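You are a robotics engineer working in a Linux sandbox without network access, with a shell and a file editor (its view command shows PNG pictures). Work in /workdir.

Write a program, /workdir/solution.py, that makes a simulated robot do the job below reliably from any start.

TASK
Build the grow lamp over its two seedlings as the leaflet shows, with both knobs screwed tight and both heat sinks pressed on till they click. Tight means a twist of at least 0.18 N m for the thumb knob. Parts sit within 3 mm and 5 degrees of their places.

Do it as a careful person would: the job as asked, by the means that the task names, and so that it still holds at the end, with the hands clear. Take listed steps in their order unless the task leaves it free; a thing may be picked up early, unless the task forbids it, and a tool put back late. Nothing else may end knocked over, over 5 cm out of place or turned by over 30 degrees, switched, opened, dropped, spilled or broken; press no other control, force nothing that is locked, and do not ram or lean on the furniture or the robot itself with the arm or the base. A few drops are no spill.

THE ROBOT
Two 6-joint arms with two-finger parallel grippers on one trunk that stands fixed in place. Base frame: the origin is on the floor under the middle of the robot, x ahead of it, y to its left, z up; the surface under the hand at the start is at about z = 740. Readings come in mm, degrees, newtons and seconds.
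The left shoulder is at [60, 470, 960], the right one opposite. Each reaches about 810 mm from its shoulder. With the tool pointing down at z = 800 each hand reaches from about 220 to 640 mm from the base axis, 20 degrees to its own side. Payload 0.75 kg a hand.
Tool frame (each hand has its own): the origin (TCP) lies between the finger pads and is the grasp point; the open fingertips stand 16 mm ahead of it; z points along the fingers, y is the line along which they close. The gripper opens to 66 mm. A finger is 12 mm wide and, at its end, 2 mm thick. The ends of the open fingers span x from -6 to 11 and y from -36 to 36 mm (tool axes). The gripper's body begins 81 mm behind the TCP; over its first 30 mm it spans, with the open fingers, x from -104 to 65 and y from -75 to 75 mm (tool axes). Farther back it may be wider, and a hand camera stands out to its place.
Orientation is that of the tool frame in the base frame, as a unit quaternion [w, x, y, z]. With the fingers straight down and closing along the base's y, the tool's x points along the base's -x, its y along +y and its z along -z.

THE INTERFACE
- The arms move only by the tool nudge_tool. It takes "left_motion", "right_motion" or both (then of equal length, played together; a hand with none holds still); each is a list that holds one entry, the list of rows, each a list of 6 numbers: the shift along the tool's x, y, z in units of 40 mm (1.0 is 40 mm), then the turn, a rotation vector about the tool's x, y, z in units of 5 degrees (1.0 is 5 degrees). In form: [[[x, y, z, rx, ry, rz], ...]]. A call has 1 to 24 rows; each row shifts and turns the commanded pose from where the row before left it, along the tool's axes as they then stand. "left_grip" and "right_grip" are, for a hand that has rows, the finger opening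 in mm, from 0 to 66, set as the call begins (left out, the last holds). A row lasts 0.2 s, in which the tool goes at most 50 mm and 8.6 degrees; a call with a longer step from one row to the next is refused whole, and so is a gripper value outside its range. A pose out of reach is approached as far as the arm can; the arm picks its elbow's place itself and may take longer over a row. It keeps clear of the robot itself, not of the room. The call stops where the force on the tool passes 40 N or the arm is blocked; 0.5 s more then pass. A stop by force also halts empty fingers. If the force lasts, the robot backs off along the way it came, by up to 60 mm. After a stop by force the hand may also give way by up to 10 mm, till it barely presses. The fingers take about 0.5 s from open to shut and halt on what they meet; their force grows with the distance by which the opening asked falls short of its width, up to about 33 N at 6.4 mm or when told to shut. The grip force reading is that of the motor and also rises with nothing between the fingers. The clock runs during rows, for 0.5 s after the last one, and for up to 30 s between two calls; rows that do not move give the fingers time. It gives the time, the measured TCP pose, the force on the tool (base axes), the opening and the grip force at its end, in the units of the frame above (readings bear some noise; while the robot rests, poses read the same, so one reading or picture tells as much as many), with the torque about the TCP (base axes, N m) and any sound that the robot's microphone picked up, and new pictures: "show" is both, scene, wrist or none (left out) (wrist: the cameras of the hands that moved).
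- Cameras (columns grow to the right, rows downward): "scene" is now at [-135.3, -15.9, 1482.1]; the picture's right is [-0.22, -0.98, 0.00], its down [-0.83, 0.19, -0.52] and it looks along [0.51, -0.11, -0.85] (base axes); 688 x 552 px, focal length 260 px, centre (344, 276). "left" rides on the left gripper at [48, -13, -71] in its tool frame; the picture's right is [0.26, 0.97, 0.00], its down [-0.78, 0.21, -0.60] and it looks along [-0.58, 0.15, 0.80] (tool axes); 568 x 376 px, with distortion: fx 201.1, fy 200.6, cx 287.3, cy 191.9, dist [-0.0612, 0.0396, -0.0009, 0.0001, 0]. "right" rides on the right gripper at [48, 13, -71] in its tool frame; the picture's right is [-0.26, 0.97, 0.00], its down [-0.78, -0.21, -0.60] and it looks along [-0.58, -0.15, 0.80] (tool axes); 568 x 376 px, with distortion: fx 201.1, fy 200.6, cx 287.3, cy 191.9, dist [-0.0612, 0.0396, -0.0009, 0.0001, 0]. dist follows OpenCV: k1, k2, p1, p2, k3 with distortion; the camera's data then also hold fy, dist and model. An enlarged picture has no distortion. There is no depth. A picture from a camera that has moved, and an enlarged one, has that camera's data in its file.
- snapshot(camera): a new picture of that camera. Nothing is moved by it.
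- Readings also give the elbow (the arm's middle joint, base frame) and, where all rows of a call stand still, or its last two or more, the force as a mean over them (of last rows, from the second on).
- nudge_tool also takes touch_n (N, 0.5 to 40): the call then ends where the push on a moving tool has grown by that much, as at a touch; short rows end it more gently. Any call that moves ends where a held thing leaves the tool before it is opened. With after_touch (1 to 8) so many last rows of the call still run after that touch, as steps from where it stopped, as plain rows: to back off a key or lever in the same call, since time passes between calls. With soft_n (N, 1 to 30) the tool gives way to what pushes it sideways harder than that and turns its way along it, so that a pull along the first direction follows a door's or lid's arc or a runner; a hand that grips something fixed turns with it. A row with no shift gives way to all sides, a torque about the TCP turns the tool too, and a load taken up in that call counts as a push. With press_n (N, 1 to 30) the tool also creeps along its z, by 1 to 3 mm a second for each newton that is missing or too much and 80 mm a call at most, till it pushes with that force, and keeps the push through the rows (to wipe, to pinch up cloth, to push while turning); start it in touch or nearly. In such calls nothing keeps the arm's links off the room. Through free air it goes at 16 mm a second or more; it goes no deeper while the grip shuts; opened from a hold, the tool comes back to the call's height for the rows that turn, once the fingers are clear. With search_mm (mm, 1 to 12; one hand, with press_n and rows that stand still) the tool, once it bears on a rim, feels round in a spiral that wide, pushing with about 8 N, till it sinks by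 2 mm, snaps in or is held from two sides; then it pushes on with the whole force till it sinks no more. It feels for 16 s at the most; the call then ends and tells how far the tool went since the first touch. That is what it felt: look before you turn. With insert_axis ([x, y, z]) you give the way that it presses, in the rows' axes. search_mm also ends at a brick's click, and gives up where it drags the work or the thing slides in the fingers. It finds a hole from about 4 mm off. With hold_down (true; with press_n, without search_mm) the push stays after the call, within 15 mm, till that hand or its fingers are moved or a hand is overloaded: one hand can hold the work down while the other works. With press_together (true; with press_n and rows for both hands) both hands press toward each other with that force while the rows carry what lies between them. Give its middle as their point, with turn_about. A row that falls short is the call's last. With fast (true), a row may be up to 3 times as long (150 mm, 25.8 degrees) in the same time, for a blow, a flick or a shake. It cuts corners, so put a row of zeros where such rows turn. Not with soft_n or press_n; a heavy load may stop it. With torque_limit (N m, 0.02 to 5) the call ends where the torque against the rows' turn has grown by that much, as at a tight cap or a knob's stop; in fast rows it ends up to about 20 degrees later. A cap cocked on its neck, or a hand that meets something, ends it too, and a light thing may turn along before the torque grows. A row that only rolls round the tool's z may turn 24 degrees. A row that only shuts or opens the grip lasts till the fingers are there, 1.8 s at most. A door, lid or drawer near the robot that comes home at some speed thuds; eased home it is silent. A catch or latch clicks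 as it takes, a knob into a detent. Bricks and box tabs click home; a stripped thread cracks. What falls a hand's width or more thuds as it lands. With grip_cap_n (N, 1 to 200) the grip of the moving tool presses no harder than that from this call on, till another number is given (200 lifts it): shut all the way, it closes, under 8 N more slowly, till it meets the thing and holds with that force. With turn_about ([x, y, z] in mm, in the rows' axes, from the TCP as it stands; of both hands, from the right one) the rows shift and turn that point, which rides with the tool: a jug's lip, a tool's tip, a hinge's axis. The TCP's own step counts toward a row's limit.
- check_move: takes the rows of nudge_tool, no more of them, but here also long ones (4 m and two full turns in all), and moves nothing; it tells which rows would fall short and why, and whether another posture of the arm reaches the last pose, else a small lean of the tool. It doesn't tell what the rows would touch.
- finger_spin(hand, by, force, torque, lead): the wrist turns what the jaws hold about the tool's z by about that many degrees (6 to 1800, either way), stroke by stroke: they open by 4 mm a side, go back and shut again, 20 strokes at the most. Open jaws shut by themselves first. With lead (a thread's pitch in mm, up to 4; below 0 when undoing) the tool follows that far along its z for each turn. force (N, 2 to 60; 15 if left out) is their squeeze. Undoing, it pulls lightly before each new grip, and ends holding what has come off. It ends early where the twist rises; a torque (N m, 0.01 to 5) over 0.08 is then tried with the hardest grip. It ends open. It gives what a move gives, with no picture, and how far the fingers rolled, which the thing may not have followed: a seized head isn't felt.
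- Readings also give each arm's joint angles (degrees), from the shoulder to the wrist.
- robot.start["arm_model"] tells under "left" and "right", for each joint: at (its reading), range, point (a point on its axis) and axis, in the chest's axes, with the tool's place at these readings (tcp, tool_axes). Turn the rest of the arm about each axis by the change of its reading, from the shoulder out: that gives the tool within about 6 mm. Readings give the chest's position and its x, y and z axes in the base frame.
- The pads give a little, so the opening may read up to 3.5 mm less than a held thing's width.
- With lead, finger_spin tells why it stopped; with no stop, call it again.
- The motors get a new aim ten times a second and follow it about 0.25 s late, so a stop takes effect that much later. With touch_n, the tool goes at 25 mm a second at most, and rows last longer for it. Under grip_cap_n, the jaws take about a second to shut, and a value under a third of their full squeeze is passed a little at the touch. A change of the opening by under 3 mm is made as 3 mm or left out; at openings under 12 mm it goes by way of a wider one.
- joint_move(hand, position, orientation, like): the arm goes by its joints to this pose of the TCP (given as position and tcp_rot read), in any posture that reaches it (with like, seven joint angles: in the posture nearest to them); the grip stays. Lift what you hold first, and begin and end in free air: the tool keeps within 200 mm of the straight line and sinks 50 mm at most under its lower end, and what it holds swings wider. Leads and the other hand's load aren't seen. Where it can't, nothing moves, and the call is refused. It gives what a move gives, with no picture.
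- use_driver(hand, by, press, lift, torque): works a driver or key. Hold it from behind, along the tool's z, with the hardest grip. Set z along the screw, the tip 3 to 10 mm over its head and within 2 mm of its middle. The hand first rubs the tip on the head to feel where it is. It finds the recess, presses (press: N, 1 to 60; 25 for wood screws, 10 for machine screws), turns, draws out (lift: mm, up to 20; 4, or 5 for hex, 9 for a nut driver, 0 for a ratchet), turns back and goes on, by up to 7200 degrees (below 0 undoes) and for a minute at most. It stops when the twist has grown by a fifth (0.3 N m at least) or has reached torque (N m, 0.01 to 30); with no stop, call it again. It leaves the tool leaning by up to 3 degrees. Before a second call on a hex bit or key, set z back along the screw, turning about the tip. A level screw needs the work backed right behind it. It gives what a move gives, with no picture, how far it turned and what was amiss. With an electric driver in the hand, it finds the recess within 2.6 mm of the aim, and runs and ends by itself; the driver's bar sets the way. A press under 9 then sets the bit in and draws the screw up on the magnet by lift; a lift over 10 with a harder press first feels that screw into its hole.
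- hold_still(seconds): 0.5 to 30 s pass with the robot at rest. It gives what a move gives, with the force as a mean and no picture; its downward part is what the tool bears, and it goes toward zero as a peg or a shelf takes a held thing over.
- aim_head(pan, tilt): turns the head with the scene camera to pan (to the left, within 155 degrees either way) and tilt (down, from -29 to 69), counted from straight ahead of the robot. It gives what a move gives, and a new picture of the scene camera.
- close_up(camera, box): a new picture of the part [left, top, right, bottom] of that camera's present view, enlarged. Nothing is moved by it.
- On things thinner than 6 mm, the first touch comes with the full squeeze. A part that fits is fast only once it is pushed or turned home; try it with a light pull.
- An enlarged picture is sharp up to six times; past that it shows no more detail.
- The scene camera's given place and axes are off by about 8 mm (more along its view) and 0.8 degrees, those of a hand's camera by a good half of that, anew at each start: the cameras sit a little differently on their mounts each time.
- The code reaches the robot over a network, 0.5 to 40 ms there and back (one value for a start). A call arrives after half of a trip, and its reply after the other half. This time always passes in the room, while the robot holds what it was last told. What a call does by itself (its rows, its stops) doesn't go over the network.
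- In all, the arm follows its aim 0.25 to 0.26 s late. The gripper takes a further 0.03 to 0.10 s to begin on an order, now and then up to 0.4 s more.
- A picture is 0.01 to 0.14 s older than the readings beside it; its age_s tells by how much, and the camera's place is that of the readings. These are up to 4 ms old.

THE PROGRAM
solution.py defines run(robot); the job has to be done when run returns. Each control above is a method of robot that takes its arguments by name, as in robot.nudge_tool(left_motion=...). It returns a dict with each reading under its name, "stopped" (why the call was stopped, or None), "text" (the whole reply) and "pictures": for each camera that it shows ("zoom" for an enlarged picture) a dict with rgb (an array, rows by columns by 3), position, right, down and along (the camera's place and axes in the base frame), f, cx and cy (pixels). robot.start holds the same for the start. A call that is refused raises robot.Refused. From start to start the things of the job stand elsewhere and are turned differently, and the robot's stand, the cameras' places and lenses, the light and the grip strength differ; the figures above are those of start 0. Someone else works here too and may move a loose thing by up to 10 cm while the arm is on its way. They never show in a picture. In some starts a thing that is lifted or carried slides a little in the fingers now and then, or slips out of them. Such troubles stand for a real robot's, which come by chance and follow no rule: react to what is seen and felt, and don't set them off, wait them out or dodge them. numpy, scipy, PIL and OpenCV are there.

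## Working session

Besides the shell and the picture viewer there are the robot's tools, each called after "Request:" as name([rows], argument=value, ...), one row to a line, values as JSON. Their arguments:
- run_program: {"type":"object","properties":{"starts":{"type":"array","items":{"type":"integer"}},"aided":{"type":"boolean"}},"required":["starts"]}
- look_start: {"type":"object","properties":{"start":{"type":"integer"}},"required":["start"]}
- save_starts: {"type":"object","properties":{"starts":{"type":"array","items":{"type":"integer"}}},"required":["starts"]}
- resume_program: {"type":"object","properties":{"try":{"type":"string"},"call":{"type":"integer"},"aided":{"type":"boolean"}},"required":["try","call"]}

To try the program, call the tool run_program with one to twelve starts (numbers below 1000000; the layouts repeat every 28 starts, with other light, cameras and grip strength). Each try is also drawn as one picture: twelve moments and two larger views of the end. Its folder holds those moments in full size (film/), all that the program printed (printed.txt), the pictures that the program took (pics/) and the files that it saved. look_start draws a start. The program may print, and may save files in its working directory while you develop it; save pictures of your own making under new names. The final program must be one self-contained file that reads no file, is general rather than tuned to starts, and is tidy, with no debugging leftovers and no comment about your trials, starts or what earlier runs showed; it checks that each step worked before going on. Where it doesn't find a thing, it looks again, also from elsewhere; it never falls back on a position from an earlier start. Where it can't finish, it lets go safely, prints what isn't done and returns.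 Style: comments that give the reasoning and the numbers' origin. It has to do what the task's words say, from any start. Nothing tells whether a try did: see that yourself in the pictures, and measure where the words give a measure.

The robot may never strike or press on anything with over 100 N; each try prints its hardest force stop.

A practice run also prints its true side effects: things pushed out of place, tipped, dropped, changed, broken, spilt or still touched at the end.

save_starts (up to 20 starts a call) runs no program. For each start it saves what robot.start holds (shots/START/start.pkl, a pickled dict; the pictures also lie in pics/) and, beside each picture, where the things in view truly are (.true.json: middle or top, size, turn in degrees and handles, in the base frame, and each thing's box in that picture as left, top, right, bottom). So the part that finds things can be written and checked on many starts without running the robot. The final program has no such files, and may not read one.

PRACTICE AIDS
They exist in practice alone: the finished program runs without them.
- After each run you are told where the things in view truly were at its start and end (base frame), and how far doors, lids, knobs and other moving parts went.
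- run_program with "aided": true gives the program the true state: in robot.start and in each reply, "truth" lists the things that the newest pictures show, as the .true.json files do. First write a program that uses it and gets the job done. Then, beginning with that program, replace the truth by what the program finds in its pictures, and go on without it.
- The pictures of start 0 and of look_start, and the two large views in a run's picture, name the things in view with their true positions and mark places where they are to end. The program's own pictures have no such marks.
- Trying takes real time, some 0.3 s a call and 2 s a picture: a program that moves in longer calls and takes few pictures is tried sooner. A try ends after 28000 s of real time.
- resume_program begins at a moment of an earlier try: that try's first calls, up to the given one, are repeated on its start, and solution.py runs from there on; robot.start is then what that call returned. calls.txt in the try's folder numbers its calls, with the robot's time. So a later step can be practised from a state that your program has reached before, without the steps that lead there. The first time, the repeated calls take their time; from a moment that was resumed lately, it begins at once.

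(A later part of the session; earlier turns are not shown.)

```bash
cd /workdir; cat src/60_job.py; cat dev/wrap.py; cat build.sh
```

```text
# ---------------------------------------------------------------- the job

PITCH = 1.2  # of the studs' thread (mm a turn)
FREE_RUN = 2145  # degrees; the thread is six turns deep, so no knob meets the bar sooner
NIP = 12  # degrees; fingers that slip much farther than this on a seated knob roll off it and drag the lamp
TIGHT = 0.2  # N m beyond the friction; the task asks for 0.18


class Builder(Handler):
    """Builds the lamp in the leaflet's order."""

    def stroke(self, arm, knob, tool, span, force=20):
        """Grip the knob with the hand at tool, turn it clockwise by up to span, let go and come back.

        Near its seat it is watched nip by nip. Gives the number of the nip at which it stayed behind, or 0.
        """
        axis, start, angle, nips, stalled = knob.at, knob.turned, 0, 0, False

        def joints(angles):
            """The hand follows the thread, and presses by 3 mm till that has caught."""
            return [arm.angles(raised(swivel(axis, -angle) @ tool, -PITCH * angle / 360 - 3 * (start < 300)))
                    for angle in angles]

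        self.shut(arm, KNOB, force)
        while angle + NIP <= span and not stalled:
            step = np.clip(FREE_RUN - knob.turned, NIP, min(135, span - angle))
            arm.follow(joints(np.linspace(angle, angle + step, int(step / 8) + 2)), 40, 0)
            angle, knob.turned = angle + step, knob.turned + step
            knob.pose = expected = raised(swivel(axis, -step) @ knob.pose, -PITCH * step / 360)
            knob.twists.append(arm.twist)
            if knob.turned > FREE_RUN:
                nips += 1
                stalled = not self.sight(arm, knob) or wrap(yaw_of(knob.pose) - yaw_of(expected), 45) > NIP / 2
        arm.relax()
        arm.grip(42)
        # An upright hand only turns its last joint, and may do that fast.
        fast = bool(tilt_of(tool) > 177)
        arm.follow(joints(np.linspace(angle, 0, 28)), 110 if fast else 35, fast=fast)
        return nips * stalled

    def screw(self, knob, place):
        """Run a knob down its stud till it stays behind the fingers and needs enough twist; tells if it is on."""
        cost, *choice = cheapest((cost + 500 / span, arm, grip, span) for arm in self.arms
                                 for cost, grip, span in self.strokes(arm, knob, place))
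        if cost == np.inf:
            raise Trouble("no hand can turn the knob")
        arm, grip, span = choice
        arm.opening, stalls, tight = KNOB.opening, 0, False

        def centred():
            """The hand's pose for a stroke, from a new look. A knob that is missed twice has come off."""
            if not self.sight(arm, knob, sink=4, tilt=2):
                if not knob.measured:
                    self.forget(knob)
                knob.measured = False
                raise Trouble("the knob is not seen on its stud")
            return upright(knob.at, yaw_of(place.pose)) @ KNOB.grip(*grip)

        self.travel(arm, raised(upright(knob.at, yaw_of(place.pose)) @ KNOB.grip(*grip), KNOB.hover))
        self.reach_down(arm, KNOB, centred())
        while not tight and stalls < 5 and knob.turned < FREE_RUN + 1080:
            tool = centred()
            if norm((arm.tool - tool)[:3, 3]) > 2:
                arm.glide(tool, side=1.2, spin=3)
            # Squeezed with 20 N the knob slips at about 0.3 N m; each new grip on a stalled one is harder.
            nip = self.stroke(arm, knob, tool, span, 20 + 4 * stalls)
            stalls = stalls + 1 if nip == 1 else min(nip, 1)
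            tight = stalls > 1 and max(knob.twists[-stalls:]) - np.median(knob.twists) > TIGHT
        self.let_go(arm, KNOB)
        # A knob that has not sunk after all those turns has not caught the thread, and is put on anew.
        knob.fitted = bool(stalls or knob.at[2] < place.pose[2, 3] + KNOB.thread - 2)
        self.doubts += ["a knob may not be tight"] * (knob.fitted and not tight)
        return knob.fitted

    def visit(self, sink, kind):
        """Bring the handier hand over a heat sink on the lamp and measure that; gives the arm and its grip's pose."""
        cost, *choice = self.best_grip(kind, sink.pose, self.ground(sink))
        if cost == np.inf:
            raise Trouble("no hand reaches the heat sink")
        arm, grip = choice
        arm.opening = kind.opening
        self.travel(arm, raised(standing(sink.pose) @ kind.grip(*grip), kind.hover))
        if kind is SINK and not self.sight(arm, sink):
            raise Trouble("the heat sink is not seen on the lamp")
        return arm, standing(sink.pose) @ kind.grip(*grip)

    def straighten(self, sink, bar):
        """Check that the fins run across the bar, and turn the heat sink with its shade if they don't."""
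        for tries_left in (2, 1, 0):
            arm, tool = self.visit(sink, SINK)
            self.sight(arm, bar)
            # Half of the 5 degrees that are allowed is left for the error of this measurement.
            if abs(wrap(yaw_of(bar.pose) - yaw_of(sink.pose), 180)) < 2.5:
                return True
            if tries_left:
                self.reach_down(arm, SINK, tool)
                self.shut(arm, SINK, 15)
                self.sight(arm, sink)
                arm.line(swivel(sink.at, wrap(yaw_of(bar.pose) - yaw_of(sink.pose), 180)) @ arm.true_pose(arm.plan), 5, 0)
                self.let_go(arm, SINK)
        self.doubts.append("a heat sink's fins may be askew")
        return True

    def press(self, sink):
        """Push a heat sink straight down, harder and harder, till it snaps."""
        arm, tool = self.visit(sink, FINS)
        arm.glide(raised(tool, 5), side=1.2, spin=3)
        arm.line(raised(tool, -2), 3, 0)
        seat, tip, drift = arm.tool, (0, 0, 16), np.zeros(3)
        for force in range(10, 54, 4):
            # The joints are springs of unlike stiffness; each is led by just what it bears under an upright force.
            joints, axes, here = arm.chain(arm.q + arm.zero)
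            torques = np.cross(axes, apply(here, tip) - joints) @ UP * -force / 1000
            miss = apply(here, tip) - apply(seat, tip)
            drift = (drift - 0.5 * miss) * (1, 1, 0) + miss * UP
            lead = arm.angles(shifted(seat, drift)) + np.degrees(torques / STIFFNESS)
            if arm.follow(np.linspace(arm.plan, lead, 3)[1:], None, 0) or self.snapped or norm(miss) > 8:
                break
        arm.relax()
        arm.line(raised(arm.tool, FINS.hover + 5), 8, 0)
        if not self.snapped:
            raise Trouble("the heat sink has not snapped on")
        return True

    def carry(self, thing, arm, grip, place, end):
        """Take the thing to a place; tells whether it is there."""
        if not self.pick(arm, thing, grip):
            return False
        self.snapped = False
        self.put(arm, place, end)
        if thing.kind.thread and place.carrier:
            # A first stroke starts the thread. From then on the knob is not lifted: that would pull the post out.
            arm.load, thing.fitted, thing.turned = None, True, 0
            self.stroke(arm, thing, arm.tool, 45)
        self.let_go(arm, thing.kind)
        return thing.fitted or self.snapped or self.sits(arm, thing, place)

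    def set_aside(self, thing, taboo=np.zeros((0, 3))):
        starts = {arm: self.grips(arm, thing.kind, thing.pose, self.ground(thing)) for arm in self.arms}
        cost, *move = self.plan_aside(thing, starts, taboo)
        if cost < np.inf:
            self.carry(thing, *move)
        return cost < np.inf

    def drag(self, bar, arm, tools):
        """Pull the bar along with the shut fingers in one of its big holes, then find it anew."""
        planned = bar.pose
        arm.opening = 0.0
        if not self.approach(arm, bar, tools[0]) or span_of(planned, bar.pose) > 8:
            return
        first, last = (shifted(m, (bar.pose - planned)[:3, 3] * (1, 1, 0)) for m in (tools[0], tools[-1]))
        self.reach_down(arm, BAR, first)
        arm.line(last, 8, 0)
        arm.line(between(last, first, 1 / len(tools)), 8, 0)
        arm.line(raised(arm.tool, BAR.hover), 10, 0)
        self.forget(bar)
        self.survey(last[:3, 3])

    def make_room(self, things, coming=(), gone=()):
        """Do the next thing that brings one of these parts within reach: set a neighbour aside, or drag it."""
        cost, *way = cheapest((*self.plan_room(thing, coming, gone), thing) for thing in things)
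        if cost < np.inf:
            aside, taboo, drag, thing = way
            if not aside:
                return self.drag(thing, *drag)
            if any(self.set_aside(other, taboo) for other in sorted(aside, key=lambda other: -other.kind.height)):
                return None
        raise Trouble(f"no grip reaches the {things[0].kind.name}")

    def free_bar(self):
        """Work towards a grip on the bar that will still be possible beside pots and posts; tells if there is one."""
        coming, gone = self.lamp()[:4], self.loose(POT, POST)
        for bar in self.loose(BAR):
            if self.best_grip(BAR, bar.pose, self.ground(bar, *gone, coming=coming))[0] == np.inf:
                self.make_room([bar], coming, gone)
                return False
        return True

    def open_up(self):
        """Fetch one part out that the standing lamp would shut in; tells whether none is left."""
        lamp = self.lamp()
        for thing in self.loose(KNOB, SHADE, MODULE, SINK):
            now, later = (self.best_grip(thing.kind, thing.pose, self.ground(thing, coming=coming))[0] for coming in ((), lamp))
            if later > max(4.5, now + 1.5) and self.set_aside(thing):
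                return False
        return True

    def fit_one(self, kind, place):
        """Make the next move that gets a part of this kind into the place; gives the part once it is there."""
        if not self.loose(kind):
            raise Trouble(f"no loose {kind.name} is to be seen")
        cost, *move = cheapest((*self.plan(thing, place), thing) for thing in self.loose(kind))
        if cost == np.inf:
            return self.make_room(self.loose(kind))
        arm, grip, target, end, thing = move
        if self.carry(thing, arm, grip, target, end) and target is place:
            thing.fitted = True
            return thing
        return None

    def fasten(self, place):
        """Make the next move that gets a knob onto this stud and tight; tells whether it is."""
        for knob in self.all(KNOB):
            if knob.fitted and norm((knob.pose - place.pose)[:2, 3]) < STUD:
                return self.screw(knob, place)
        self.fit_one(KNOB, place)
        return False

    def recover(self):
        """After a mishap: get clear, set down what is still held, and see where everything stands."""
        self.call("hold_still", seconds=1)
        for arm in self.arms:
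            if arm.lost_load():
                self.things.remove(arm.load)
                arm.load = None
            if not arm.load and 3 < arm.gap < 60:
                arm.grip(min(66, arm.gap + 12))
        arm = self.active
        near = arm.tool[:3, 3]
        if arm.slack(raised(arm.tool, 40)) > -2:
            arm.line(raised(arm.tool, 40), 10, 0)
        if thing := arm.load:
            source, grip = arm.source
            cost, *move = self.plan_aside(thing, {arm: {grip: 0}})
            self.put(arm, *move[2:] if cost < np.inf else (Place(None, source[:3, 3], yaw=yaw_of(source)), grip))
            self.let_go(arm, thing.kind)
            if not self.sight(arm, thing, sink=6, tilt=3):
                self.forget(thing)
        self.survey(near)

    def persist(self, step, *arguments):
        """Repeat a step till it gives a result; a mishap is put right and the step taken up again."""
        mishaps, upset = 0, False
        for _ in range(25):
            try:
                if upset:
                    self.recover()
                    upset = False
                if result := step(*arguments):
                    return result
            except Trouble as trouble:
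                mishaps, upset = mishaps + 1, True
                if mishaps > 4:
                    raise
                print("Mishap:", trouble)
        raise Trouble("the same step is tried over and over")

    def mount(self, kind, place):
        return self.persist(self.fit_one, kind, place)

    def build(self):
        sides = (1, -1)
        saucer = self.mount(SAUCER, Place(self.base, (0, 0, PLATE), 6))
        self.persist(self.free_bar)
        for side in sides:
            self.mount(POT, Place(saucer, (side * HOLE, 0, 2.5), 10))
        self.persist(self.open_up)
        posts = [self.mount(POST, Place(self.base, (side * STUD, 0, PLATE), 38 - PLATE)) for side in sides]
        bar = self.mount(BAR, Studs(posts))
        for post in posts:
            self.persist(self.fasten, Place(post, (0, 0, SHOULDER + BAR_TOP), POST_TOP - SHOULDER - BAR_TOP))
        shades = [self.mount(SHADE, Place(bar, (side * HOLE, 0, -12), 26)) for side in sides]
        for shade in shades:
            self.mount(MODULE, Place(shade, (0, 0, 37), 7))
        for shade in shades:
            sink = self.mount(SINK, Place(shade, (0, 0, 37), 7, over=11, guide=bar))
            if not self.snapped:
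                self.persist(self.press, sink)
        for sink in self.all(SINK):
            self.persist(self.straighten, sink, bar)

    def withdraw(self):
        """Leave the work with empty hands, well clear of it."""
        try:
            if any(arm.load for arm in self.arms):
                self.recover()
            for arm in self.arms:
                self.park(arm)
        except Trouble as trouble:
            print("Not done: getting the hands clear;", trouble)


def run(robot):
    builder = Builder(robot)
    try:
        builder.prepare()
        builder.build()
    except (Trouble, robot.Refused) as trouble:
        print("Giving up:", trouble)
    builder.withdraw()
    undone = builder.doubts + [f"{left} x {kind.name} not fitted" for kind, count in STOCK.items() if kind is not HOLDER
                               for left in [count - sum(thing.fitted for thing in builder.all(kind))] if left]
    print("Not done: " + "; ".join(undone) if undone else "The lamp is built.")


# ================================================================ development wrapper
import sys, pickle, time, base64, zlib, traceback, functools
np.set_printoptions(precision=2, suppress=True, linewidth=220)
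KINDS={k.name:k for k in (BASE,SAUCER,BAR,POST,POT,SHADE,MODULE,KNOB,SINK,HOLDER)}
NAMES={'lamp base':BASE,'pot saucer':SAUCER,'lamp bar':BAR,'square post':POST,'seedling pot':POT,'lamp shade':SHADE,'light module':MODULE,'thumb knob':KNOB,'heat sink':SINK,'post holder':HOLDER}
class DEV: out=None; n=0; t=0; depth=0; fits=[]; g=None; done=[]; log=[]; last=None; truth=None; pics=0
def P(*a): print('%4d %5.0f '%(DEV.n,DEV.t)+'  '*DEV.depth+' '.join(map(str,a)),file=DEV.out,flush=True)
def v6(m): return np.r_[m[:3,3],turn_of(m[:3,:3])]
def kname(shape): return next((k.name for k in KINDS.values() if k.shape is shape),'?')
def brief(x):
    if isinstance(x,Arm): return x.name[0].upper()
    if isinstance(x,Thing): return '%s%s'%(x.kind.name,x.at.round().astype(int))
    if isinstance(x,Kind): return x.name
    if isinstance(x,Place): return ('place' if x.carrier else 'spot')+str(x.pose[:3,3].round().astype(int))
    if isinstance(x,np.ndarray) and x.shape==(4,4): return str(x[:3,3].round(1))
    if isinstance(x,(tuple,list)): return '('+','.join(map(brief,x))+')'
    if isinstance(x,float): return '%.2f'%x
    return str(x)
def traced(cls,name,inline=False):
    f=getattr(cls,name)
    @functools.wraps(f)
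    def w(self,*a,**k):
        if not inline: P(name,*map(brief,a))
        DEV.depth+=1
        try: r=f(self,*a,**k)
        except Trouble as e:
            if not hasattr(e,'told'): e.told=1; P('TROUBLE',e)
            raise
        finally: DEV.depth-=1
        if inline: P(name,*map(brief,a),'->',brief(r))
        elif r is False: P('-> False')
        return r
    setattr(cls,name,w)
_call=Rig.call
def call(self,name,**k):
    DEV.n+=1; r=_call(self,name,**k)
    if 'time' in r: DEV.t=r['time']
    if 'left_position' in r: DEV.last=r
    DEV.log.append((name,k,{a:b for a,b in r.items() if a not in('pictures','truth')},[(a.q.copy(),a.aim) for a in self.arms]))
    extra=[l for l in r.get('text','').split('\n') if re.search('heard|reach',l) and 'none' not in l.lower()]
    if r.get('stopped') or extra: P('!!',name,r.get('stopped'),extra)
    return r
Rig.call=call
_fit=fit
def fit(views,shape,start,freedom,spans=(2.5,1.5,1.,.7),others=(),prior=None,frame=np.eye(4)):
    r=_fit(views,shape,start,freedom,spans,others,prior,frame); ref=getattr(DEV,'ref',None); ref=start if ref is None else ref
    i=len(DEV.fits); v=views[0]
    if hasattr(v,'tool'):
        P('fit#%d %s %.2f'%(i,kname(shape),r[1]),r[0][:3,3],'yaw %.1f tilt %.1f'%(yaw_of(r[0]),tilt_of(r[0])),'d',v6(inv(ref@frame)@r[0]@frame).round(1))
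        DEV.fits.append(dict(n=DEV.n,png=cv2.imencode('.png',v.rgb)[1],blocked=cv2.imencode('.png',v.blocked)[1],f=v.f,middle=v.middle,camera=v.camera,tool=v.tool,kind=kname(shape),ref=ref,start=start,args=getattr(DEV,'args',None),freedom=freedom,others=[(kname(s),m) for s,m in others],frame=frame,result=r))
    return r
_locate=locate
def locate(views,shape,m,extent,*a,**k):
    DEV.ref=m; DEV.args=extent
    try: return _locate(views,shape,m,extent,*a,**k)
    finally: DEV.ref=DEV.args=None
_line,_glide,_grip=Arm.line,Arm.glide,Arm.grip
def rt(arm,e,at):
    u=at[:2]-arm.shoulder[:2]; u=u/norm(u); return np.array([e[:2]@u,e[1]*u[0]-e[0]*u[1],e[2]]).round(1)
def line(self,goal,*a,**k):
    r=_line(self,goal,*a,**k); p=self.hold[:3,3] if self.load else np.zeros(3)
    if VERBOSE: P('line z%.1f'%goal[2,3],'err',rt(self,apply(self.tool,p)-apply(goal,p),goal[:3,3]),turn_of(self.tool[:3,:3]@goal[:3,:3].T).round(1),'F',DEV.last[self.name+'_force'],self.gap)
    return r
def glide(self,goal,point=(0,0,0),*a,**k):
    n=DEV.n; r=_glide(self,goal,point,*a,**k)
    if VERBOSE: P('glide %d'%(DEV.n-n),'err',rt(self,apply(self.tool,point)-apply(goal,point),goal[:3,3]),turn_of(self.tool[:3,:3]@goal[:3,:3].T).round(1))
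    return r
def grip(self,*a,**k):
    r=_grip(self,*a,**k)
    if VERBOSE: P('grip',a,r,DEV.last[self.name+'_finger_force'])
    return r
Arm.line,Arm.glide,Arm.grip=line,glide,grip
for n_ in TRACED:
    if hasattr(Builder,n_): traced(Builder,n_)
for n_ in ('plan','sits','tap'): traced(Builder,n_,True)
def state(g):
    return dict(n=DEV.n,things=[{**t.__dict__,'kind':t.kind.name} for t in g.things],done=list(DEV.done),
        rig={k:v for k,v in g.__dict__.items() if k not in('robot','arms','things','base','active') and not callable(v)},
        arms=[{**{k:v for k,v in a.__dict__.items() if k!='rig'},'lens':{**a.lens,'rgb':0*a.lens['rgb']},'load':g.things.index(a.load) if a.load else None} for a in g.arms])
def checkpoint(g,tag):
    open('cp_%s.bin'%tag,'wb').write(zlib.compress(pickle.dumps(state(g)))); P('CHECKPOINT',tag,'call',DEV.n)
def restore(robot,s):
    g=Builder.__new__(Builder); g.robot=robot; g.__dict__.update(s['rig']); g.things=[]; g.arms=[]
    for d in s['things']:
        t=Thing.__new__(Thing); t.__dict__.update(d); t.kind=KINDS[d['kind']]; g.things.append(t)
    for d in s['arms']:
        a=Arm.__new__(Arm); a.__dict__.update(d); a.rig=g; a.load=None if d['load'] is None else g.things[d['load']]; g.arms.append(a)
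    g.base=g.all(BASE)[0]; g.active=g.arms[0]; DEV.n=s['n']; DEV.replay=list(s['done']); DEV.done=list(s['done']); DEV.last=robot.start
    return g
_mount=Builder.mount
def mount(self,kind,*a,**k):
    if getattr(DEV,'replay',None): return self.things[DEV.replay.pop(0)]
    if len(DEV.done)>=STOP_AFTER: raise StopIteration
    t=_mount(self,kind,*a,**k); DEV.done.append(self.things.index(t)); checkpoint(self,len(DEV.done)); return t
Builder.mount=mount
def true_of(name,at):
    T=[t for t in DEV.last.get('truth') or [] if name in t['name']]
    t=min(T,key=lambda t:norm(np.array(t['centre'][:2])-at[:2]),default=None)
    return t and (t['centre'],t['yaw'],t['tilt'])
def report(a,tag):
    r=DEV.last; P(tag,'tool',a.tool[:3,3],'yaw %.1f'%yaw_of(a.tool),'gap',a.gap,r[a.name+'_finger_force'],'F',r[a.name+'_force'],'T',r[a.name+'_torque'])
def said(r): P('TEXT',[l for l in r['text'].split('\n') if not re.match(r'(left|right|chest|head|time|truth)',l)])
def true_things(g):
    r=g.call('snapshot',camera='scene'); return r.get('truth') or []
def run(robot):
    DEV.out=open('out.txt','w'); DEV.n=0; DEV.fits=[]; DEV.done=[]; DEV.log=[]; DEV.depth=0; DEV.replay=None; t0=time.process_time()
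    try:
        if STATE: g=restore(robot,pickle.loads(zlib.decompress(base64.b64decode(STATE))))
        else:
            g=Builder(robot); begin(g); checkpoint(g,0)
        DEV.g=g; experiment(g)
    except StopIteration: pass
    except Exception as e:
        P('END',traceback.format_exc() if not isinstance(e,Trouble) else e); print('FAILED',repr(e))
    finally:
        P('cpu %.0f'%(time.process_time()-t0)); pickle.dump(DEV.fits,open('fits.pkl','wb')); pickle.dump(DEV.log,open('log.pkl','wb')); DEV.out.close()
def begin(g):
    g.prepare(); P('base',v6(g.base.pose))
    for a in g.arms: P(a.name,a.zero,v6(a.mount@inv(a.nominal_mount)))
    cv2.imwrite('clutter.png',np.dstack([g.clutter-TABLE,g.ground().tops-TABLE,60*g.table]).clip(0,255).astype(np.uint8)[::-1,::-1])
_take=Builder.take_stock
def take_stock(self,outlook):
    old=list(self.things); _take(self,outlook); DEV.pics+=1; v=outlook.view
    pickle.dump(dict(rgb=cv2.imencode('.png',v.rgb)[1],blocked=cv2.imencode('.png',v.blocked)[1],f=v.f,middle=v.middle,camera=v.camera,things=[(t.kind.name,t.pose,t.fitted,t in old) for t in self.things]),open('stock_%d.pkl'%DEV.pics,'wb'))
    P('stock#%d'%DEV.pics,'gone',brief([t for t in old if t not in self.things]),'new',brief([t for t in self.things if t not in old]),'missing',brief(self.missing()))
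Builder.take_stock=take_stock
_align=Builder.align_head
def align_head(self,v,seen):
    _align(self,v,seen); pickle.dump(dict(rgb=cv2.imencode('.png',v.rgb)[1],blocked=cv2.imencode('.png',v.blocked)[1],f=v.f,middle=v.middle,camera=v.camera),open('first.pkl','wb'))
Builder.align_head=align_head
_sits=Builder.sits
def sits(self,arm,thing,place):
    r=_sits(self,arm,thing,place); miss=inv(place.pose)@thing.pose
    P('  miss',miss[:3,3].round(1),'tilt %.1f yaw %.1f'%(tilt_of(miss),wrap(yaw_of(miss),thing.kind.symmetry or 1)),'true',true_of(next(k for k,v in NAMES.items() if v is thing.kind),thing.at)); return r
Builder.sits=sits
_follow=Arm.follow
def follow(self,path,pace=30.,learn=.6,**k):
    r=_follow(self,path,pace,learn,**k); f=sys._getframe(1)
    if f.f_code.co_name=='press': report(self,'  push %d'%f.f_locals['force'])
    if f.f_code.co_name=='stroke' and not learn:
        L=f.f_locals; P('  piece %d of %d'%(L['angle']+L['step'],L['knob'].turned+L['step']),'twist %.2f'%(10.4*self.sign*np.radians(self.plan-self.q)[5]),'T %.2f'%DEV.last[self.name+'_torque'][2],'err',(self.tool-self.true_pose(self.plan))[:3,3].round(1),self.gap)
    return r
Arm.follow=follow
def experiment(g):
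    try: g.build()
    finally: g.withdraw(); P('doubts',g.doubts); print('doubts',g.doubts,'fitted',sum(t.fitted for t in g.things))
#!/bin/bash
# build.sh [final] | [-s checkpoint.bin] [-n stop_after] [-q] [extra.py]
cd /workdir
if [ "$1" = final ]; then cat src/*.py > solution.py; exit; fi
S=""; N=99; V=True; X=""
while [ $# -gt 0 ]; do case $1 in -s) S=$(base64 -w0 $2); python3 -c "import pickle,zlib;print('resume at call',pickle.loads(zlib.decompress(open('$2','rb').read()))['n'])"; shift;; -n) N=$2; shift;; -q) V=False;; *) X=$1;; esac; shift; done
{ cat src/*.py; echo; echo "STATE='$S'; STOP_AFTER=$N; VERBOSE=$V; TRACED='mount pick put let_go calibrate screw stroke press straighten drag make_room set_aside open_up recover survey find_lamp move_lamp forget'.split()"; cat dev/wrap.py $X; } > solution.py
python3 -c "exec(open('solution.py').read())"
```

Request:
run_program(starts=[50,51,52,53,54,58,59,38])

```text
start 50: the program ran to its end; ended at 1392 s after 801 calls; force stops 0; side effects: none; picture: runs/030_start50/film.png
truly, at the start (base frame, mm): lamp base middle [445.0, 92.0, 759.0], turned -92.0 degrees; pot saucer middle [304.0, 100.0, 757.0], turned -85.0 degrees; lamp bar middle [604.0, 91.0, 747.0], turned -90.0 degrees; square post middle [520.0, 376.0, 832.0], turned -125.0 degrees; seedling pot middle [394.0, 374.0, 780.0], turned 68.0 degrees; lamp shade middle [580.0, -238.0, 762.0], turned -90.0 degrees; light module middle [425.0, -94.0, 749.0], turned 93.0 degrees; square post middle [574.0, 338.0, 832.0], turned -125.0 degrees; seedling pot middle [305.0, 292.0, 780.0], turned -54.0 degrees; lamp shade middle [617.0, -163.0, 762.0], turned 80.0 degrees; light module middle [488.0, -162.0, 749.0], turned 19.0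 degrees; thumb knob middle [363.0, -128.0, 753.0], turned -135.0 degrees; heat sink middle [283.0, -49.0, 755.0], turned -81.0 degrees; thumb knob middle [526.0, -110.0, 753.0], turned 3.0 degrees; heat sink middle [288.0, -170.0, 755.0], turned -84.0 degrees; filter cartridge middle [325.0, -302.0, 756.0], turned 90.0 degrees
truly, at the end (base frame, mm): lamp base middle [445.0, 92.0, 759.0], turned -92.0 degrees; pot saucer middle [446.0, 92.0, 771.0], turned -92.0 degrees; lamp bar middle [445.0, 92.0, 901.0], turned -92.0 degrees; square post middle [441.0, -26.0, 836.0], turned 177.0 degrees; seedling pot middle [445.0, 40.0, 798.0], turned 66.0 degrees; lamp shade middle [443.0, 40.0, 904.0], turned 27.0 degrees; light module middle [447.0, 145.0, 928.0], turned 136.0 degrees; square post middle [449.0, 210.0, 836.0], turned -93.0 degrees; seedling pot middle [448.0, 144.0, 798.0], turned -70.0 degrees; lamp shade middle [447.0, 145.0, 904.0], turned 123.0 degrees; light module middle [444.0, 40.0, 928.0], turned 63.0 degrees; thumb knob middle [449.0, 210.0, 921.0], turned -139.0 degrees; heat sink middle [447.0, 145.0, 935.0], turned -93.0 degrees; thumb knob middle [441.0, -26.0, 921.0], turned -25.0 degrees; heat sink middle [443.0, 40.0, 935.0], turned -92.0 degrees; float ring middle [315.0, -405.0, 747.0], turned 90.0 degrees
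doubts [] fitted 15

start 51: the program ran to its end; ended at 1147 s after 691 calls; force stops 0; side effects: none; picture: runs/030_start51/film.png
truly, at the start (base frame, mm): lamp base middle [445.0, 41.0, 759.0], turned -84.0 degrees; pot saucer middle [325.0, 60.0, 757.0], turned -90.0 degrees; lamp bar middle [603.0, 47.0, 747.0], turned -91.0 degrees; square post middle [547.0, 263.0, 832.0], turned -61.0 degrees; seedling pot middle [347.0, 312.0, 780.0], turned -143.0 degrees; lamp shade middle [530.0, -159.0, 762.0], turned 116.0 degrees; light module middle [338.0, 240.0, 749.0], turned 36.0 degrees; square post middle [605.0, 295.0, 832.0], turned -61.0 degrees; seedling pot middle [458.0, 343.0, 780.0], turned -21.0 degrees; lamp shade middle [626.0, -251.0, 762.0], turned -14.0 degrees; light module middle [257.0, -34.0, 749.0], turned 74.0 degrees; thumb knob middle [501.0, -234.0, 753.0], turned -90.0 degrees; heat sink middle [299.0, -101.0, 755.0], turned 125.0 degrees; thumb knob middle [419.0, -140.0, 753.0], turned -97.0 degrees; heat sink middle [391.0, -228.0, 755.0], turned -21.0 degrees; filter cartridge middle [325.0, -352.0, 756.0], turned 90.0 degrees
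truly, at the end (base frame, mm): lamp base middle [444.0, 40.0, 759.0], turned -84.0 degrees; pot saucer middle [445.0, 40.0, 771.0], turned -84.0 degrees; lamp bar middle [444.0, 41.0, 901.0], turned -84.0 degrees; square post middle [432.0, 158.0, 836.0], turned 5.0 degrees; seedling pot middle [441.0, 92.0, 798.0], turned -152.0 degrees; lamp shade middle [449.0, -11.0, 904.0], turned 120.0 degrees; light module middle [449.0, -12.0, 928.0], turned 136.0 degrees; square post middle [456.0, -77.0, 836.0], turned -85.0 degrees; seedling pot middle [450.0, -12.0, 798.0], turned -90.0 degrees; lamp shade middle [440.0, 93.0, 904.0], turned 39.0 degrees; light module middle [440.0, 93.0, 928.0], turned 94.0 degrees; thumb knob middle [455.0, -77.0, 921.0], turned -163.0 degrees; heat sink middle [439.0, 93.0, 935.0], turned 95.0 degrees; thumb knob middle [432.0, 158.0, 921.0], turned -74.0 degrees; heat sink middle [449.0, -11.0, 935.0], turned 95.0 degrees; float ring middle [315.0, -455.0, 747.0], turned 90.0 degrees
truly, parts that move: brown carton right bottom flap turns from 90 (shut) to 0 (open) degrees: -0 at the start, -0 to -0 on the way, -0 at the end
doubts [] fitted 15

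start 52: the program ran to its end; ended at 1372 s after 800 calls; force stops 0; side effects: none; picture: runs/030_start52/film.png
truly, at the start (base frame, mm): lamp base middle [418.0, 112.0, 759.0], turned -90.0 degrees; pot saucer middle [297.0, 102.0, 757.0], turned -96.0 degrees; lamp bar middle [536.0, 90.0, 747.0], turned -83.0 degrees; square post middle [510.0, 299.0, 832.0], turned -92.0 degrees; seedling pot middle [290.0, 324.0, 780.0], turned -124.0 degrees; lamp shade middle [580.0, -106.0, 762.0], turned -52.0 degrees; light module middle [401.0, 290.0, 749.0], turned -172.0 degrees; square post middle [576.0, 297.0, 832.0], turned -92.0 degrees; seedling pot middle [393.0, 363.0, 780.0], turned 33.0 degrees; lamp shade middle [452.0, -222.0, 762.0], turned 17.0 degrees; light module middle [342.0, -174.0, 749.0], turned 50.0 degrees; thumb knob middle [645.0, -177.0, 753.0], turned 159.0 degrees; heat sink middle [314.0, -85.0, 755.0], turned -51.0 degrees; thumb knob middle [467.0, -97.0, 753.0], turned 148.0 degrees; heat sink middle [318.0, -248.0, 755.0], turned 89.0 degrees; post holder middle [543.0, 298.0, 754.0], turned -92.0 degrees
truly, at the end (base frame, mm): lamp base middle [418.0, 112.0, 759.0], turned -90.0 degrees; pot saucer middle [419.0, 111.0, 771.0], turned -90.0 degrees; lamp bar middle [418.0, 111.0, 901.0], turned -90.0 degrees; square post middle [418.0, -6.0, 836.0], turned 178.0 degrees; seedling pot middle [420.0, 163.0, 798.0], turned -140.0 degrees; lamp shade middle [418.0, 60.0, 904.0], turned 11.0 degrees; light module middle [419.0, 163.0, 928.0], turned -96.0 degrees; square post middle [419.0, 230.0, 836.0], turned -92.0 degrees; seedling pot middle [419.0, 59.0, 798.0], turned 3.0 degrees; lamp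 shade middle [419.0, 163.0, 904.0], turned -79.0 degrees; thumb knob middle [418.0, -6.0, 921.0], turned -169.0 degrees; heat sink middle [419.0, 163.0, 935.0], turned -91.0 degrees; thumb knob middle [419.0, 230.0, 921.0], turned -139.0 degrees; heat sink middle [418.0, 60.0, 935.0], turned -92.0 degrees; float ring middle [315.0, -405.0, 747.0], turned 90.0 degrees; float keeper middle [315.0, -355.0, 747.0], turned 90.0 degrees
doubts [] fitted 15

start 53: the program ran to its end; ended at 1465 s after 893 calls; force stops 0; side effects: none; picture: runs/030_start53/film.png
truly, at the start (base frame, mm): lamp base middle [438.0, -152.0, 759.0], turned -90.0 degrees; pot saucer middle [325.0, -90.0, 757.0], turned -90.0 degrees; lamp bar middle [545.0, -69.0, 747.0], turned -92.0 degrees; square post middle [502.0, 118.0, 832.0], turned -95.0 degrees; seedling pot middle [502.0, 191.0, 780.0], turned 73.0 degrees; lamp shade middle [583.0, -305.0, 762.0], turned 86.0 degrees; light module middle [264.0, 66.0, 749.0], turned -175.0 degrees; square post middle [568.0, 112.0, 832.0], turned -95.0 degrees; seedling pot middle [343.0, 73.0, 780.0], turned -48.0 degrees; lamp shade middle [623.0, -420.0, 762.0], turned -122.0 degrees; light module middle [409.0, -324.0, 749.0], turned 37.0 degrees; thumb knob middle [468.0, -337.0, 753.0], turned -30.0 degrees; heat sink middle [503.0, -412.0, 755.0], turned 98.0 degrees; thumb knob middle [322.0, -397.0, 753.0], turned 49.0 degrees; heat sink middle [294.0, -262.0, 755.0], turned 176.0 degrees; filter cartridge middle [325.0, -502.0, 756.0], turned 90.0 degrees
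truly, at the end (base frame, mm): lamp base middle [438.0, -152.0, 759.0], turned -90.0 degrees; pot saucer middle [439.0, -151.0, 771.0], turned -90.0 degrees; lamp bar middle [439.0, -151.0, 901.0], turned -90.0 degrees; square post middle [439.0, -34.0, 836.0], turned 178.0 degrees; seedling pot middle [440.0, -203.0, 798.0], turned -2.0 degrees; lamp shade middle [440.0, -99.0, 904.0], turned 133.0 degrees; light module middle [439.0, -204.0, 928.0], turned 156.0 degrees; square post middle [438.0, -270.0, 836.0], turned 178.0 degrees; seedling pot middle [440.0, -99.0, 798.0], turned -64.0 degrees; lamp shade middle [439.0, -204.0, 904.0], turned 119.0 degrees; light module middle [440.0, -99.0, 928.0], turned 54.0 degrees; thumb knob middle [440.0, -34.0, 921.0], turned 9.0 degrees; heat sink middle [439.0, -204.0, 935.0], turned -90.0 degrees; thumb knob middle [438.0, -270.0, 921.0], turned 45.0 degrees; heat sink middle [440.0, -99.0, 935.0], turned 90.0 degrees; filter cartridge middle [325.0, -502.0, 756.0], turned 90.0 degrees
truly, parts that move: brown carton back bottom flap turns from 90 (shut) to 0 (open) degrees: 0 at the start, 0 to 0 on the way, 0 at the end
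doubts [] fitted 15

start 54: the program ran to its end; ended at 1330 s after 808 calls; force stops 0; side effects: none; picture: runs/030_start54/film.png
truly, at the start (base frame, mm): lamp base middle [435.0, 108.0, 759.0], turned -87.0 degrees; pot saucer middle [313.0, 110.0, 757.0], turned -91.0 degrees; lamp bar middle [541.0, 76.0, 747.0], turned -89.0 degrees; square post middle [521.0, 310.0, 832.0], turned -69.0 degrees; seedling pot middle [318.0, 379.0, 780.0], turned -116.0 degrees; lamp shade middle [403.0, -79.0, 762.0], turned 6.0 degrees; light module middle [267.0, 255.0, 749.0], turned 145.0 degrees; square post middle [583.0, 334.0, 832.0], turned -69.0 degrees; seedling pot middle [434.0, 340.0, 780.0], turned 122.0 degrees; lamp shade middle [284.0, -150.0, 762.0], turned 13.0 degrees; light module middle [414.0, -242.0, 749.0], turned -121.0 degrees; thumb knob middle [631.0, -133.0, 753.0], turned 66.0 degrees; heat sink middle [532.0, -133.0, 755.0], turned 128.0 degrees; thumb knob middle [441.0, -192.0, 753.0], turned 173.0 degrees; heat sink middle [328.0, -41.0, 755.0], turned 175.0 degrees; filter cartridge middle [325.0, -302.0, 756.0], turned 90.0 degrees
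truly, at the end (base frame, mm): lamp base middle [435.0, 108.0, 759.0], turned -87.0 degrees; pot saucer middle [436.0, 108.0, 771.0], turned -87.0 degrees; lamp bar middle [436.0, 107.0, 901.0], turned -87.0 degrees; square post middle [442.0, -10.0, 836.0], turned -178.0 degrees; seedling pot middle [434.0, 160.0, 798.0], turned -143.0 degrees; lamp shade middle [438.0, 55.0, 904.0], turned -127.0 degrees; light module middle [433.0, 160.0, 928.0], turned 147.0 degrees; square post middle [429.0, 226.0, 836.0], turned -88.0 degrees; seedling pot middle [440.0, 56.0, 798.0], turned 139.0 degrees; lamp shade middle [433.0, 160.0, 904.0], turned 31.0 degrees; thumb knob middle [442.0, -10.0, 921.0], turned 74.0 degrees; heat sink middle [438.0, 55.0, 935.0], turned 93.0 degrees; thumb knob middle [429.0, 226.0, 921.0], turned 93.0 degrees; heat sink middle [433.0, 160.0, 935.0], turned -88.0 degrees; float ring middle [315.0, -405.0, 747.0], turned 90.0 degrees; float keeper middle [315.0, -355.0, 747.0], turned 90.0 degrees
doubts [] fitted 15

start 58: the program ran to its end; ended at 930 s after 512 calls; force stops 0; side effects: none; picture: runs/030_start58/film.png
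truly, at the start (base frame, mm): lamp base middle [439.0, -19.0, 759.0], turned -89.0 degrees; pot saucer middle [327.0, -31.0, 757.0], turned -88.0 degrees; lamp bar middle [574.0, -6.0, 747.0], turned -88.0 degrees; square post middle [523.0, 194.0, 832.0], turned -64.0 degrees; seedling pot middle [305.0, 125.0, 780.0], turned 47.0 degrees; lamp shade middle [559.0, -379.0, 762.0], turned -19.0 degrees; light module middle [337.0, 197.0, 749.0], turned 146.0 degrees; square post middle [583.0, 223.0, 832.0], turned -64.0 degrees; seedling pot middle [425.0, 212.0, 780.0], turned 4.0 degrees; lamp shade middle [331.0, -265.0, 762.0], turned -18.0 degrees; light module middle [319.0, -203.0, 749.0], turned 109.0 degrees; thumb knob middle [580.0, -311.0, 753.0], turned 6.0 degrees; heat sink middle [410.0, -212.0, 755.0], turned 25.0 degrees; thumb knob middle [556.0, -193.0, 753.0], turned -101.0 degrees; heat sink middle [442.0, -300.0, 755.0], turned -99.0 degrees; filter cartridge middle [325.0, -452.0, 756.0], turned 90.0 degrees
truly, at the end (base frame, mm): lamp base middle [440.0, -19.0, 759.0], turned -89.0 degrees; pot saucer middle [440.0, -20.0, 771.0], turned -89.0 degrees; lamp bar middle [492.0, 87.0, 773.0], turned -12.0 degrees; square post middle [438.0, 99.0, 836.0], turned 1.0 degrees; seedling pot middle [439.0, 32.0, 798.0], turned 36.0 degrees; lamp shade middle [559.0, -379.0, 762.0], turned -19.0 degrees; light module middle [337.0, 197.0, 749.0], turned 146.0 degrees; square post middle [441.0, -137.0, 836.0], turned -89.0 degrees; seedling pot middle [440.0, -72.0, 798.0], turned 33.0 degrees; lamp shade middle [331.0, -265.0, 762.0], turned -18.0 degrees; light module middle [319.0, -203.0, 749.0], turned 109.0 degrees; thumb knob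 middle [580.0, -311.0, 753.0], turned 6.0 degrees; heat sink middle [297.0, 3.0, 755.0], turned 60.0 degrees; thumb knob middle [556.0, -193.0, 753.0], turned -101.0 degrees; heat sink middle [442.0, -300.0, 755.0], turned -99.0 degrees; filter cartridge middle [325.0, -452.0, 756.0], turned 90.0 degrees
truly, parts that move: brown carton right bottom flap turns from 90 (shut) to 0 (open) degrees: -0 at the start, -0 to -0 on the way, -0 at the end
Mishap: the bar slipped out of the fingers
Mishap: no loose bar is to be seen
Mishap: no loose bar is to be seen
Mishap: no loose bar is to be seen
doubts [] fitted 6
FAILED Trouble('no loose bar is to be seen')

start 59: the program ran to its end; ended at 1290 s after 759 calls; force stops 0; side effects: none; picture: runs/030_start59/film.png
truly, at the start (base frame, mm): lamp base middle [437.0, 107.0, 759.0], turned -97.0 degrees; pot saucer middle [304.0, 140.0, 757.0], turned 83.0 degrees; lamp bar middle [571.0, 133.0, 747.0], turned -91.0 degrees; square post middle [426.0, 305.0, 832.0], turned -84.0 degrees; seedling pot middle [593.0, 385.0, 780.0], turned -64.0 degrees; lamp shade middle [551.0, -217.0, 762.0], turned 116.0 degrees; light module middle [279.0, 366.0, 749.0], turned 138.0 degrees; square post middle [492.0, 312.0, 832.0], turned -84.0 degrees; seedling pot middle [400.0, 389.0, 780.0], turned -90.0 degrees; lamp shade middle [321.0, -103.0, 762.0], turned -99.0 degrees; light module middle [284.0, -12.0, 749.0], turned -74.0 degrees; thumb knob middle [380.0, -106.0, 753.0], turned -6.0 degrees; heat sink middle [338.0, -180.0, 755.0], turned 169.0 degrees; thumb knob middle [448.0, -104.0, 753.0], turned -39.0 degrees; heat sink middle [565.0, -111.0, 755.0], turned -12.0 degrees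; post holder middle [459.0, 309.0, 754.0], turned -84.0 degrees
truly, at the end (base frame, mm): lamp base middle [437.0, 106.0, 759.0], turned -98.0 degrees; pot saucer middle [437.0, 107.0, 771.0], turned 82.0 degrees; lamp bar middle [437.0, 106.0, 901.0], turned -97.0 degrees; square post middle [421.0, -11.0, 836.0], turned -99.0 degrees; seedling pot middle [445.0, 159.0, 798.0], turned -87.0 degrees; lamp shade middle [431.0, 55.0, 904.0], turned -147.0 degrees; light module middle [431.0, 55.0, 928.0], turned 115.0 degrees; square post middle [452.0, 224.0, 836.0], turned -98.0 degrees; seedling pot middle [431.0, 55.0, 798.0], turned 158.0 degrees; lamp shade middle [444.0, 158.0, 904.0], turned -106.0 degrees; thumb knob middle [452.0, 224.0, 921.0], turned 65.0 degrees; heat sink middle [444.0, 158.0, 935.0], turned -97.0 degrees; thumb knob middle [421.0, -11.0, 921.0], turned -47.0 degrees; heat sink middle [431.0, 55.0, 935.0], turned 82.0 degrees; float ring middle [315.0, -405.0, 747.0], turned 90.0 degrees; float keeper middle [315.0, -355.0, 747.0], turned 90.0 degrees
doubts [] fitted 15

start 38: the program ran to its end; ended at 1227 s after 734 calls; force stops 0; side effects: none; picture: runs/030_start38/film.png
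truly, at the start (base frame, mm): lamp base middle [448.0, -32.0, 759.0], turned -95.0 degrees; pot saucer middle [302.0, 50.0, 757.0], turned -90.0 degrees; lamp bar middle [556.0, -57.0, 747.0], turned -92.0 degrees; square post middle [517.0, 180.0, 832.0], turned -88.0 degrees; seedling pot middle [400.0, 151.0, 780.0], turned -87.0 degrees; lamp shade middle [583.0, -240.0, 762.0], turned -154.0 degrees; light module middle [338.0, 239.0, 749.0], turned 95.0 degrees; square post middle [583.0, 182.0, 832.0], turned -88.0 degrees; seedling pot middle [404.0, 235.0, 780.0], turned -9.0 degrees; lamp shade middle [698.0, -358.0, 762.0], turned 140.0 degrees; light module middle [401.0, -260.0, 749.0], turned 56.0 degrees; thumb knob middle [496.0, -253.0, 753.0], turned 101.0 degrees; heat sink middle [485.0, -377.0, 755.0], turned 107.0 degrees; thumb knob middle [349.0, -223.0, 753.0], turned -90.0 degrees; heat sink middle [375.0, -358.0, 755.0], turned -38.0 degrees; humidifier tank middle [485.0, -482.0, 790.0], turned 90.0 degrees
truly, at the end (base frame, mm): lamp base middle [448.0, -32.0, 759.0], turned -95.0 degrees; pot saucer middle [449.0, -32.0, 771.0], turned -95.0 degrees; lamp bar middle [448.0, -32.0, 901.0], turned -95.0 degrees; square post middle [459.0, 85.0, 836.0], turned -96.0 degrees; seedling pot middle [453.0, 20.0, 798.0], turned -78.0 degrees; lamp shade middle [453.0, 20.0, 904.0], turned -128.0 degrees; light module middle [454.0, 20.0, 928.0], turned 75.0 degrees; square post middle [438.0, -150.0, 836.0], turned -97.0 degrees; seedling pot middle [445.0, -83.0, 798.0], turned 1.0 degrees; lamp shade middle [444.0, -83.0, 904.0], turned 119.0 degrees; light module middle [444.0, -82.0, 928.0], turned 124.0 degrees; thumb knob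 middle [459.0, 85.0, 921.0], turned 112.0 degrees; heat sink middle [444.0, -83.0, 935.0], turned -95.0 degrees; thumb knob middle [438.0, -150.0, 921.0], turned -56.0 degrees; heat sink middle [453.0, 20.0, 935.0], turned 85.0 degrees; filter cartridge middle [325.0, -452.0, 756.0], turned 90.0 degrees
truly, parts that move: brown carton right bottom flap turns from 90 (shut) to 0 (open) degrees: -0 at the start, -0 to -0 on the way, -0 at the end
doubts [] fitted 15
```

```bash
cd /workdir; grep -n "mount\|TROUBLE\|pick\|put\|recover\|stock" runs/030_start58/out.txt | tail -30; echo; grep -n -B40 -m1 "TROUBLE" runs/030_start58/out.txt | cut -c1-220
```

```text
802: 423   722       stock#20 gone () new () missing (bar)
808: 426   732       stock#21 gone () new () missing (bar)
812: 428   736       stock#22 gone () new () missing (bar)
813: 430   740       stock#23 gone () new () missing (bar)
814: 434   749       stock#24 gone () new () missing (bar)
815: 434   749   recover
818: 444   759       stock#25 gone () new () missing (bar)
819: 446   764       stock#26 gone () new () missing (bar)
821: 450   774       stock#27 gone () new () missing (bar)
828: 452   777       stock#28 gone () new () missing (bar)
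833: 455   787       stock#29 gone () new () missing (bar)
837: 457   791       stock#30 gone () new () missing (bar)
844: 460   800       stock#31 gone () new () missing (bar)
851: 463   810       stock#32 gone () new () missing (bar)
852: 466   818       stock#33 gone () new () missing (bar)
862: 470   828       stock#34 gone (knob[ 558 -196  740]) new () missing (bar,knob)
869: 473   838       stock#35 gone () new (knob[ 559 -194  740]) missing (bar)
870: 473   838   recover
873: 483   847       stock#36 gone () new () missing (bar)
879: 485   852       stock#37 gone () new () missing (bar)
880: 487   856       stock#38 gone () new () missing (bar)
890: 491   865       stock#39 gone (knob[ 559 -194  740]) new () missing (bar,knob)
903: 494   877       stock#40 gone () new (knob[ 556 -190  740]) missing (bar)
910: 497   888       stock#41 gone () new () missing (bar)
917: 500   897       stock#42 gone () new () missing (bar)
923: 503   907       stock#43 gone () new () missing (bar)
927: 505   912       stock#44 gone () new () missing (bar)
928: 507   915       stock#45 gone () new () missing (bar)
930: 511   924       stock#46 gone () new () missing (bar)
931: 511   924   TROUBLE no loose bar is to be seen

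659- 338   549     fit#407 bar 0.04 [ 416.3  -248.26  989.62] yaw 89.1 tilt 21.1 d [-0.2  0.8 -3.2 -0.2  3.8  0. ]
660- 338   549     fit#408 bar 0.03 [ 418.17 -251.65  979.22] yaw 89.3 tilt 17.2 d [ 0.2 -0.7 -0.9 -0.  -0.1  0.1]
661- 338   549     fit#409 bar 0.04 [ 416.76 -247.22  992.29] yaw 89.2 tilt 18.5 d [-0.   0.4  0.5 -0.1  1.1  0.1]
662- 339   549     fit#410 post 0.16 [ 441.14 -134.67  754.69] yaw 89.8 tilt 0.3 d [ 2.2  0.7  0.3  0.  -0.   0. ]
663- 340   549     fit#411 post 0.52 [ 453.03 -129.96  754.29] yaw 94.7 tilt 0.3 d [  7.1 -11.3  -0.1   0.    0.    5. ]
664- 340   549     fit#412 post 0.53 [ 453.13 -130.35  754.03] yaw 94.7 tilt 0.3 d [-0.3 -0.1 -0.3 -0.   0.  -0. ]
665- 340   549     move_lamp [ 441.8 -136.9  754.4] [ 453.1 -130.4  754. ]
666- 342   558     line z949.0 err [4.7 7.6 7.2] [-0.4 -1.4  0.8] F [-2.2, 5.5, 11.5] 50.8
667- 343   558     fit#413 bar 0.12 [458.39 -18.42 928.84] yaw 91.0 tilt 4.1 d [-3.3 -3.7 -2.1 -0.   1.3 -0.1]
668- 343   558     fit#414 bar 0.11 [456.62 -11.03 923.27] yaw 91.0 tilt 5.1 d [ 3.5 -1.4 -0.3 -0.   0.2 -0.1]
669- 343   558     fit#415 bar 0.14 [454.75 -10.8  925.84] yaw 91.3 tilt 7.3 d [ 2.6  1.  -2.6  0.2 -2.3  0.2]
670- 343   558     fit#416 bar 0.29 [455.11  -9.56 916.15] yaw 90.9 tilt 9.4 d [ 2.7 -0.  -3.2 -0.3  3.7 -0.3]
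671- 343   558     fit#417 bar 0.27 [453.72 -13.59 912.61] yaw 91.0 tilt 9.6 d [-2.   1.3 -1.2 -0.1  3.4 -0.1]
672- 343   558     fit#418 bar 0.29 [458.    -9.27 916.6 ] yaw 91.0 tilt 12.7 d [ 1.6 -2.9 -0.6  0.4  0.2 -0.1]
673- 343   558     fit#419 bar 0.01 [453.84 -14.58 945.4 ] yaw 91.4 tilt 5.0 d [ 2.   1.9 -2.5  0.2  1.5  0.3]
674- 343   558     fit#420 bar 0.01 [454.89 -22.97 937.16] yaw 91.3 tilt 2.7 d [-6.2  0.1  0.9 -0.1 -1.7  0.2]
675- 343   558     fit#421 bar 0.01 [456.98 -15.47 950.84] yaw 91.4 tilt 5.8 d [ 0.4 -1.2 -3.5  0.   2.2  0.3]
676- 343   558     fit#422 bar 0.13 [455.1   -4.35 902.28] yaw 91.1 tilt 16.3 d [ 3.   0.3 -3.1 -0.   4.7 -0.2]
677- 343   558     fit#423 bar 0.12 [454.94  -5.34 902.19] yaw 91.2 tilt 16.4 d [ 0.8  0.6  2.1  0.1  4.5 -0.1]
678- 343   558     fit#424 bar 0.10 [455.91  -4.69 906.33] yaw 91.6 tilt 19.5 d [1.  0.3 2.4 0.1 1.4 0.2]
679- 343   558     fit#425 bar 0.01 [454.35 -13.57 963.71] yaw 91.1 tilt 12.9 d [ 2.5  0.6 -1.1 -0.   1.5 -0.1]
680- 343   558     fit#426 bar 0.03 [454.88 -20.77 968.25] yaw 91.4 tilt 15.4 d [-3.7  0.   2.7  0.3  4.1  0.1]
681- 343   558     fit#427 bar 0.00 [455.16 -12.7  968.35] yaw 91.1 tilt 12.8 d [ 1.9 -0.1 -1.1  0.   1.5 -0.1]
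682- 343   558     fit#428 bar 0.13 [458.76  11.47 879.88] yaw 91.7 tilt 29.1 d [ 5.8 -2.  -1.9  0.  -0.2 -0.1]
683- 343   558     fit#429 bar 0.17 [459.49   6.69 880.  ] yaw 91.6 tilt 27.0 d [ 1.7 -3.  -0.7 -0.   1.9 -0.1]
684- 343   558     fit#430 bar 0.09 [455.95   0.37 892.42] yaw 91.9 tilt 25.9 d [-0.   0.7  0.5  0.   2.9  0.3]
685- 343   558     fit#431 bar 0.01 [454.58 -14.43 967.02] yaw 91.1 tilt 14.4 d [ 1.2  0.2 -1.  -0.1 -4.9 -0.2]
686- 343   558     fit#432 bar 0.02 [455.47 -21.79 970.15] yaw 91.6 tilt 16.4 d [-4.9 -0.5  2.6  0.4 -2.9  0.1]
687- 343   558     fit#433 bar 0.02 [454.31 -12.56 983.58] yaw 91.7 tilt 20.0 d [-1.2  1.4 -0.7  0.   0.7  0.2]
688- 344   558     fit#434 post 0.19 [431.72 103.38 755.33] yaw -173.7 tilt 0.1 d [ 1.7  2.4  1.1  0.   0.  -0. ]
689- 345   558     fit#435 post 0.61 [422.91 117.06 752.6 ] yaw -173.7 tilt 0.2 d [  9.  -12.1  -1.7  -0.    0.   -0. ]
690- 345   558     move_lamp [433.1 106.  754.3] [422.9 117.1 752.6]
691- 346   563       line z951.7 err [ 2.1  2.5 -8.6] [ 0.7 -0.9  0.1] F [11.6, -8.2, -5.2] 50.6
692- 347   564       line z947.7 err [-0.1  0.7 -3.4] [ 0.3 -0.4 -0.2] F [4.1, -4.5, 1.1] 50.6
693- 351   570       glide 4 err [-0.2 -0.9 -0.8] [ 0.2 -0.  -0.3]
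694- 352   571       line z933.7 err [-0.   0.3  0.1] [ 0.1 -0.  -0.2] F [3.1, -3.6, 3.9] 50.4
695- 353   572       line z929.7 err [0.5 1.  1.8] [-0.2  0.1  0. ] F [4.3, -3.2, 4.0] 50.4
696- 354   573       line z925.7 err [0.4 1.5 2.3] [-0.2  0.4  0.2] F [0.9, -1.0, 5.8] 50.6
697- 355   574       line z918.7 err [0.8 1.3 6.6] [-0.6  0.2  0.2] F [1.7, -0.9, 8.0] 50.4
698- 356   576       !! nudge_tool stopped in row 3 (left hand): the held thing left the tool; the commanded pose is now the measured one []
699: 356   576       TROUBLE the bar slipped out of the fingers
```

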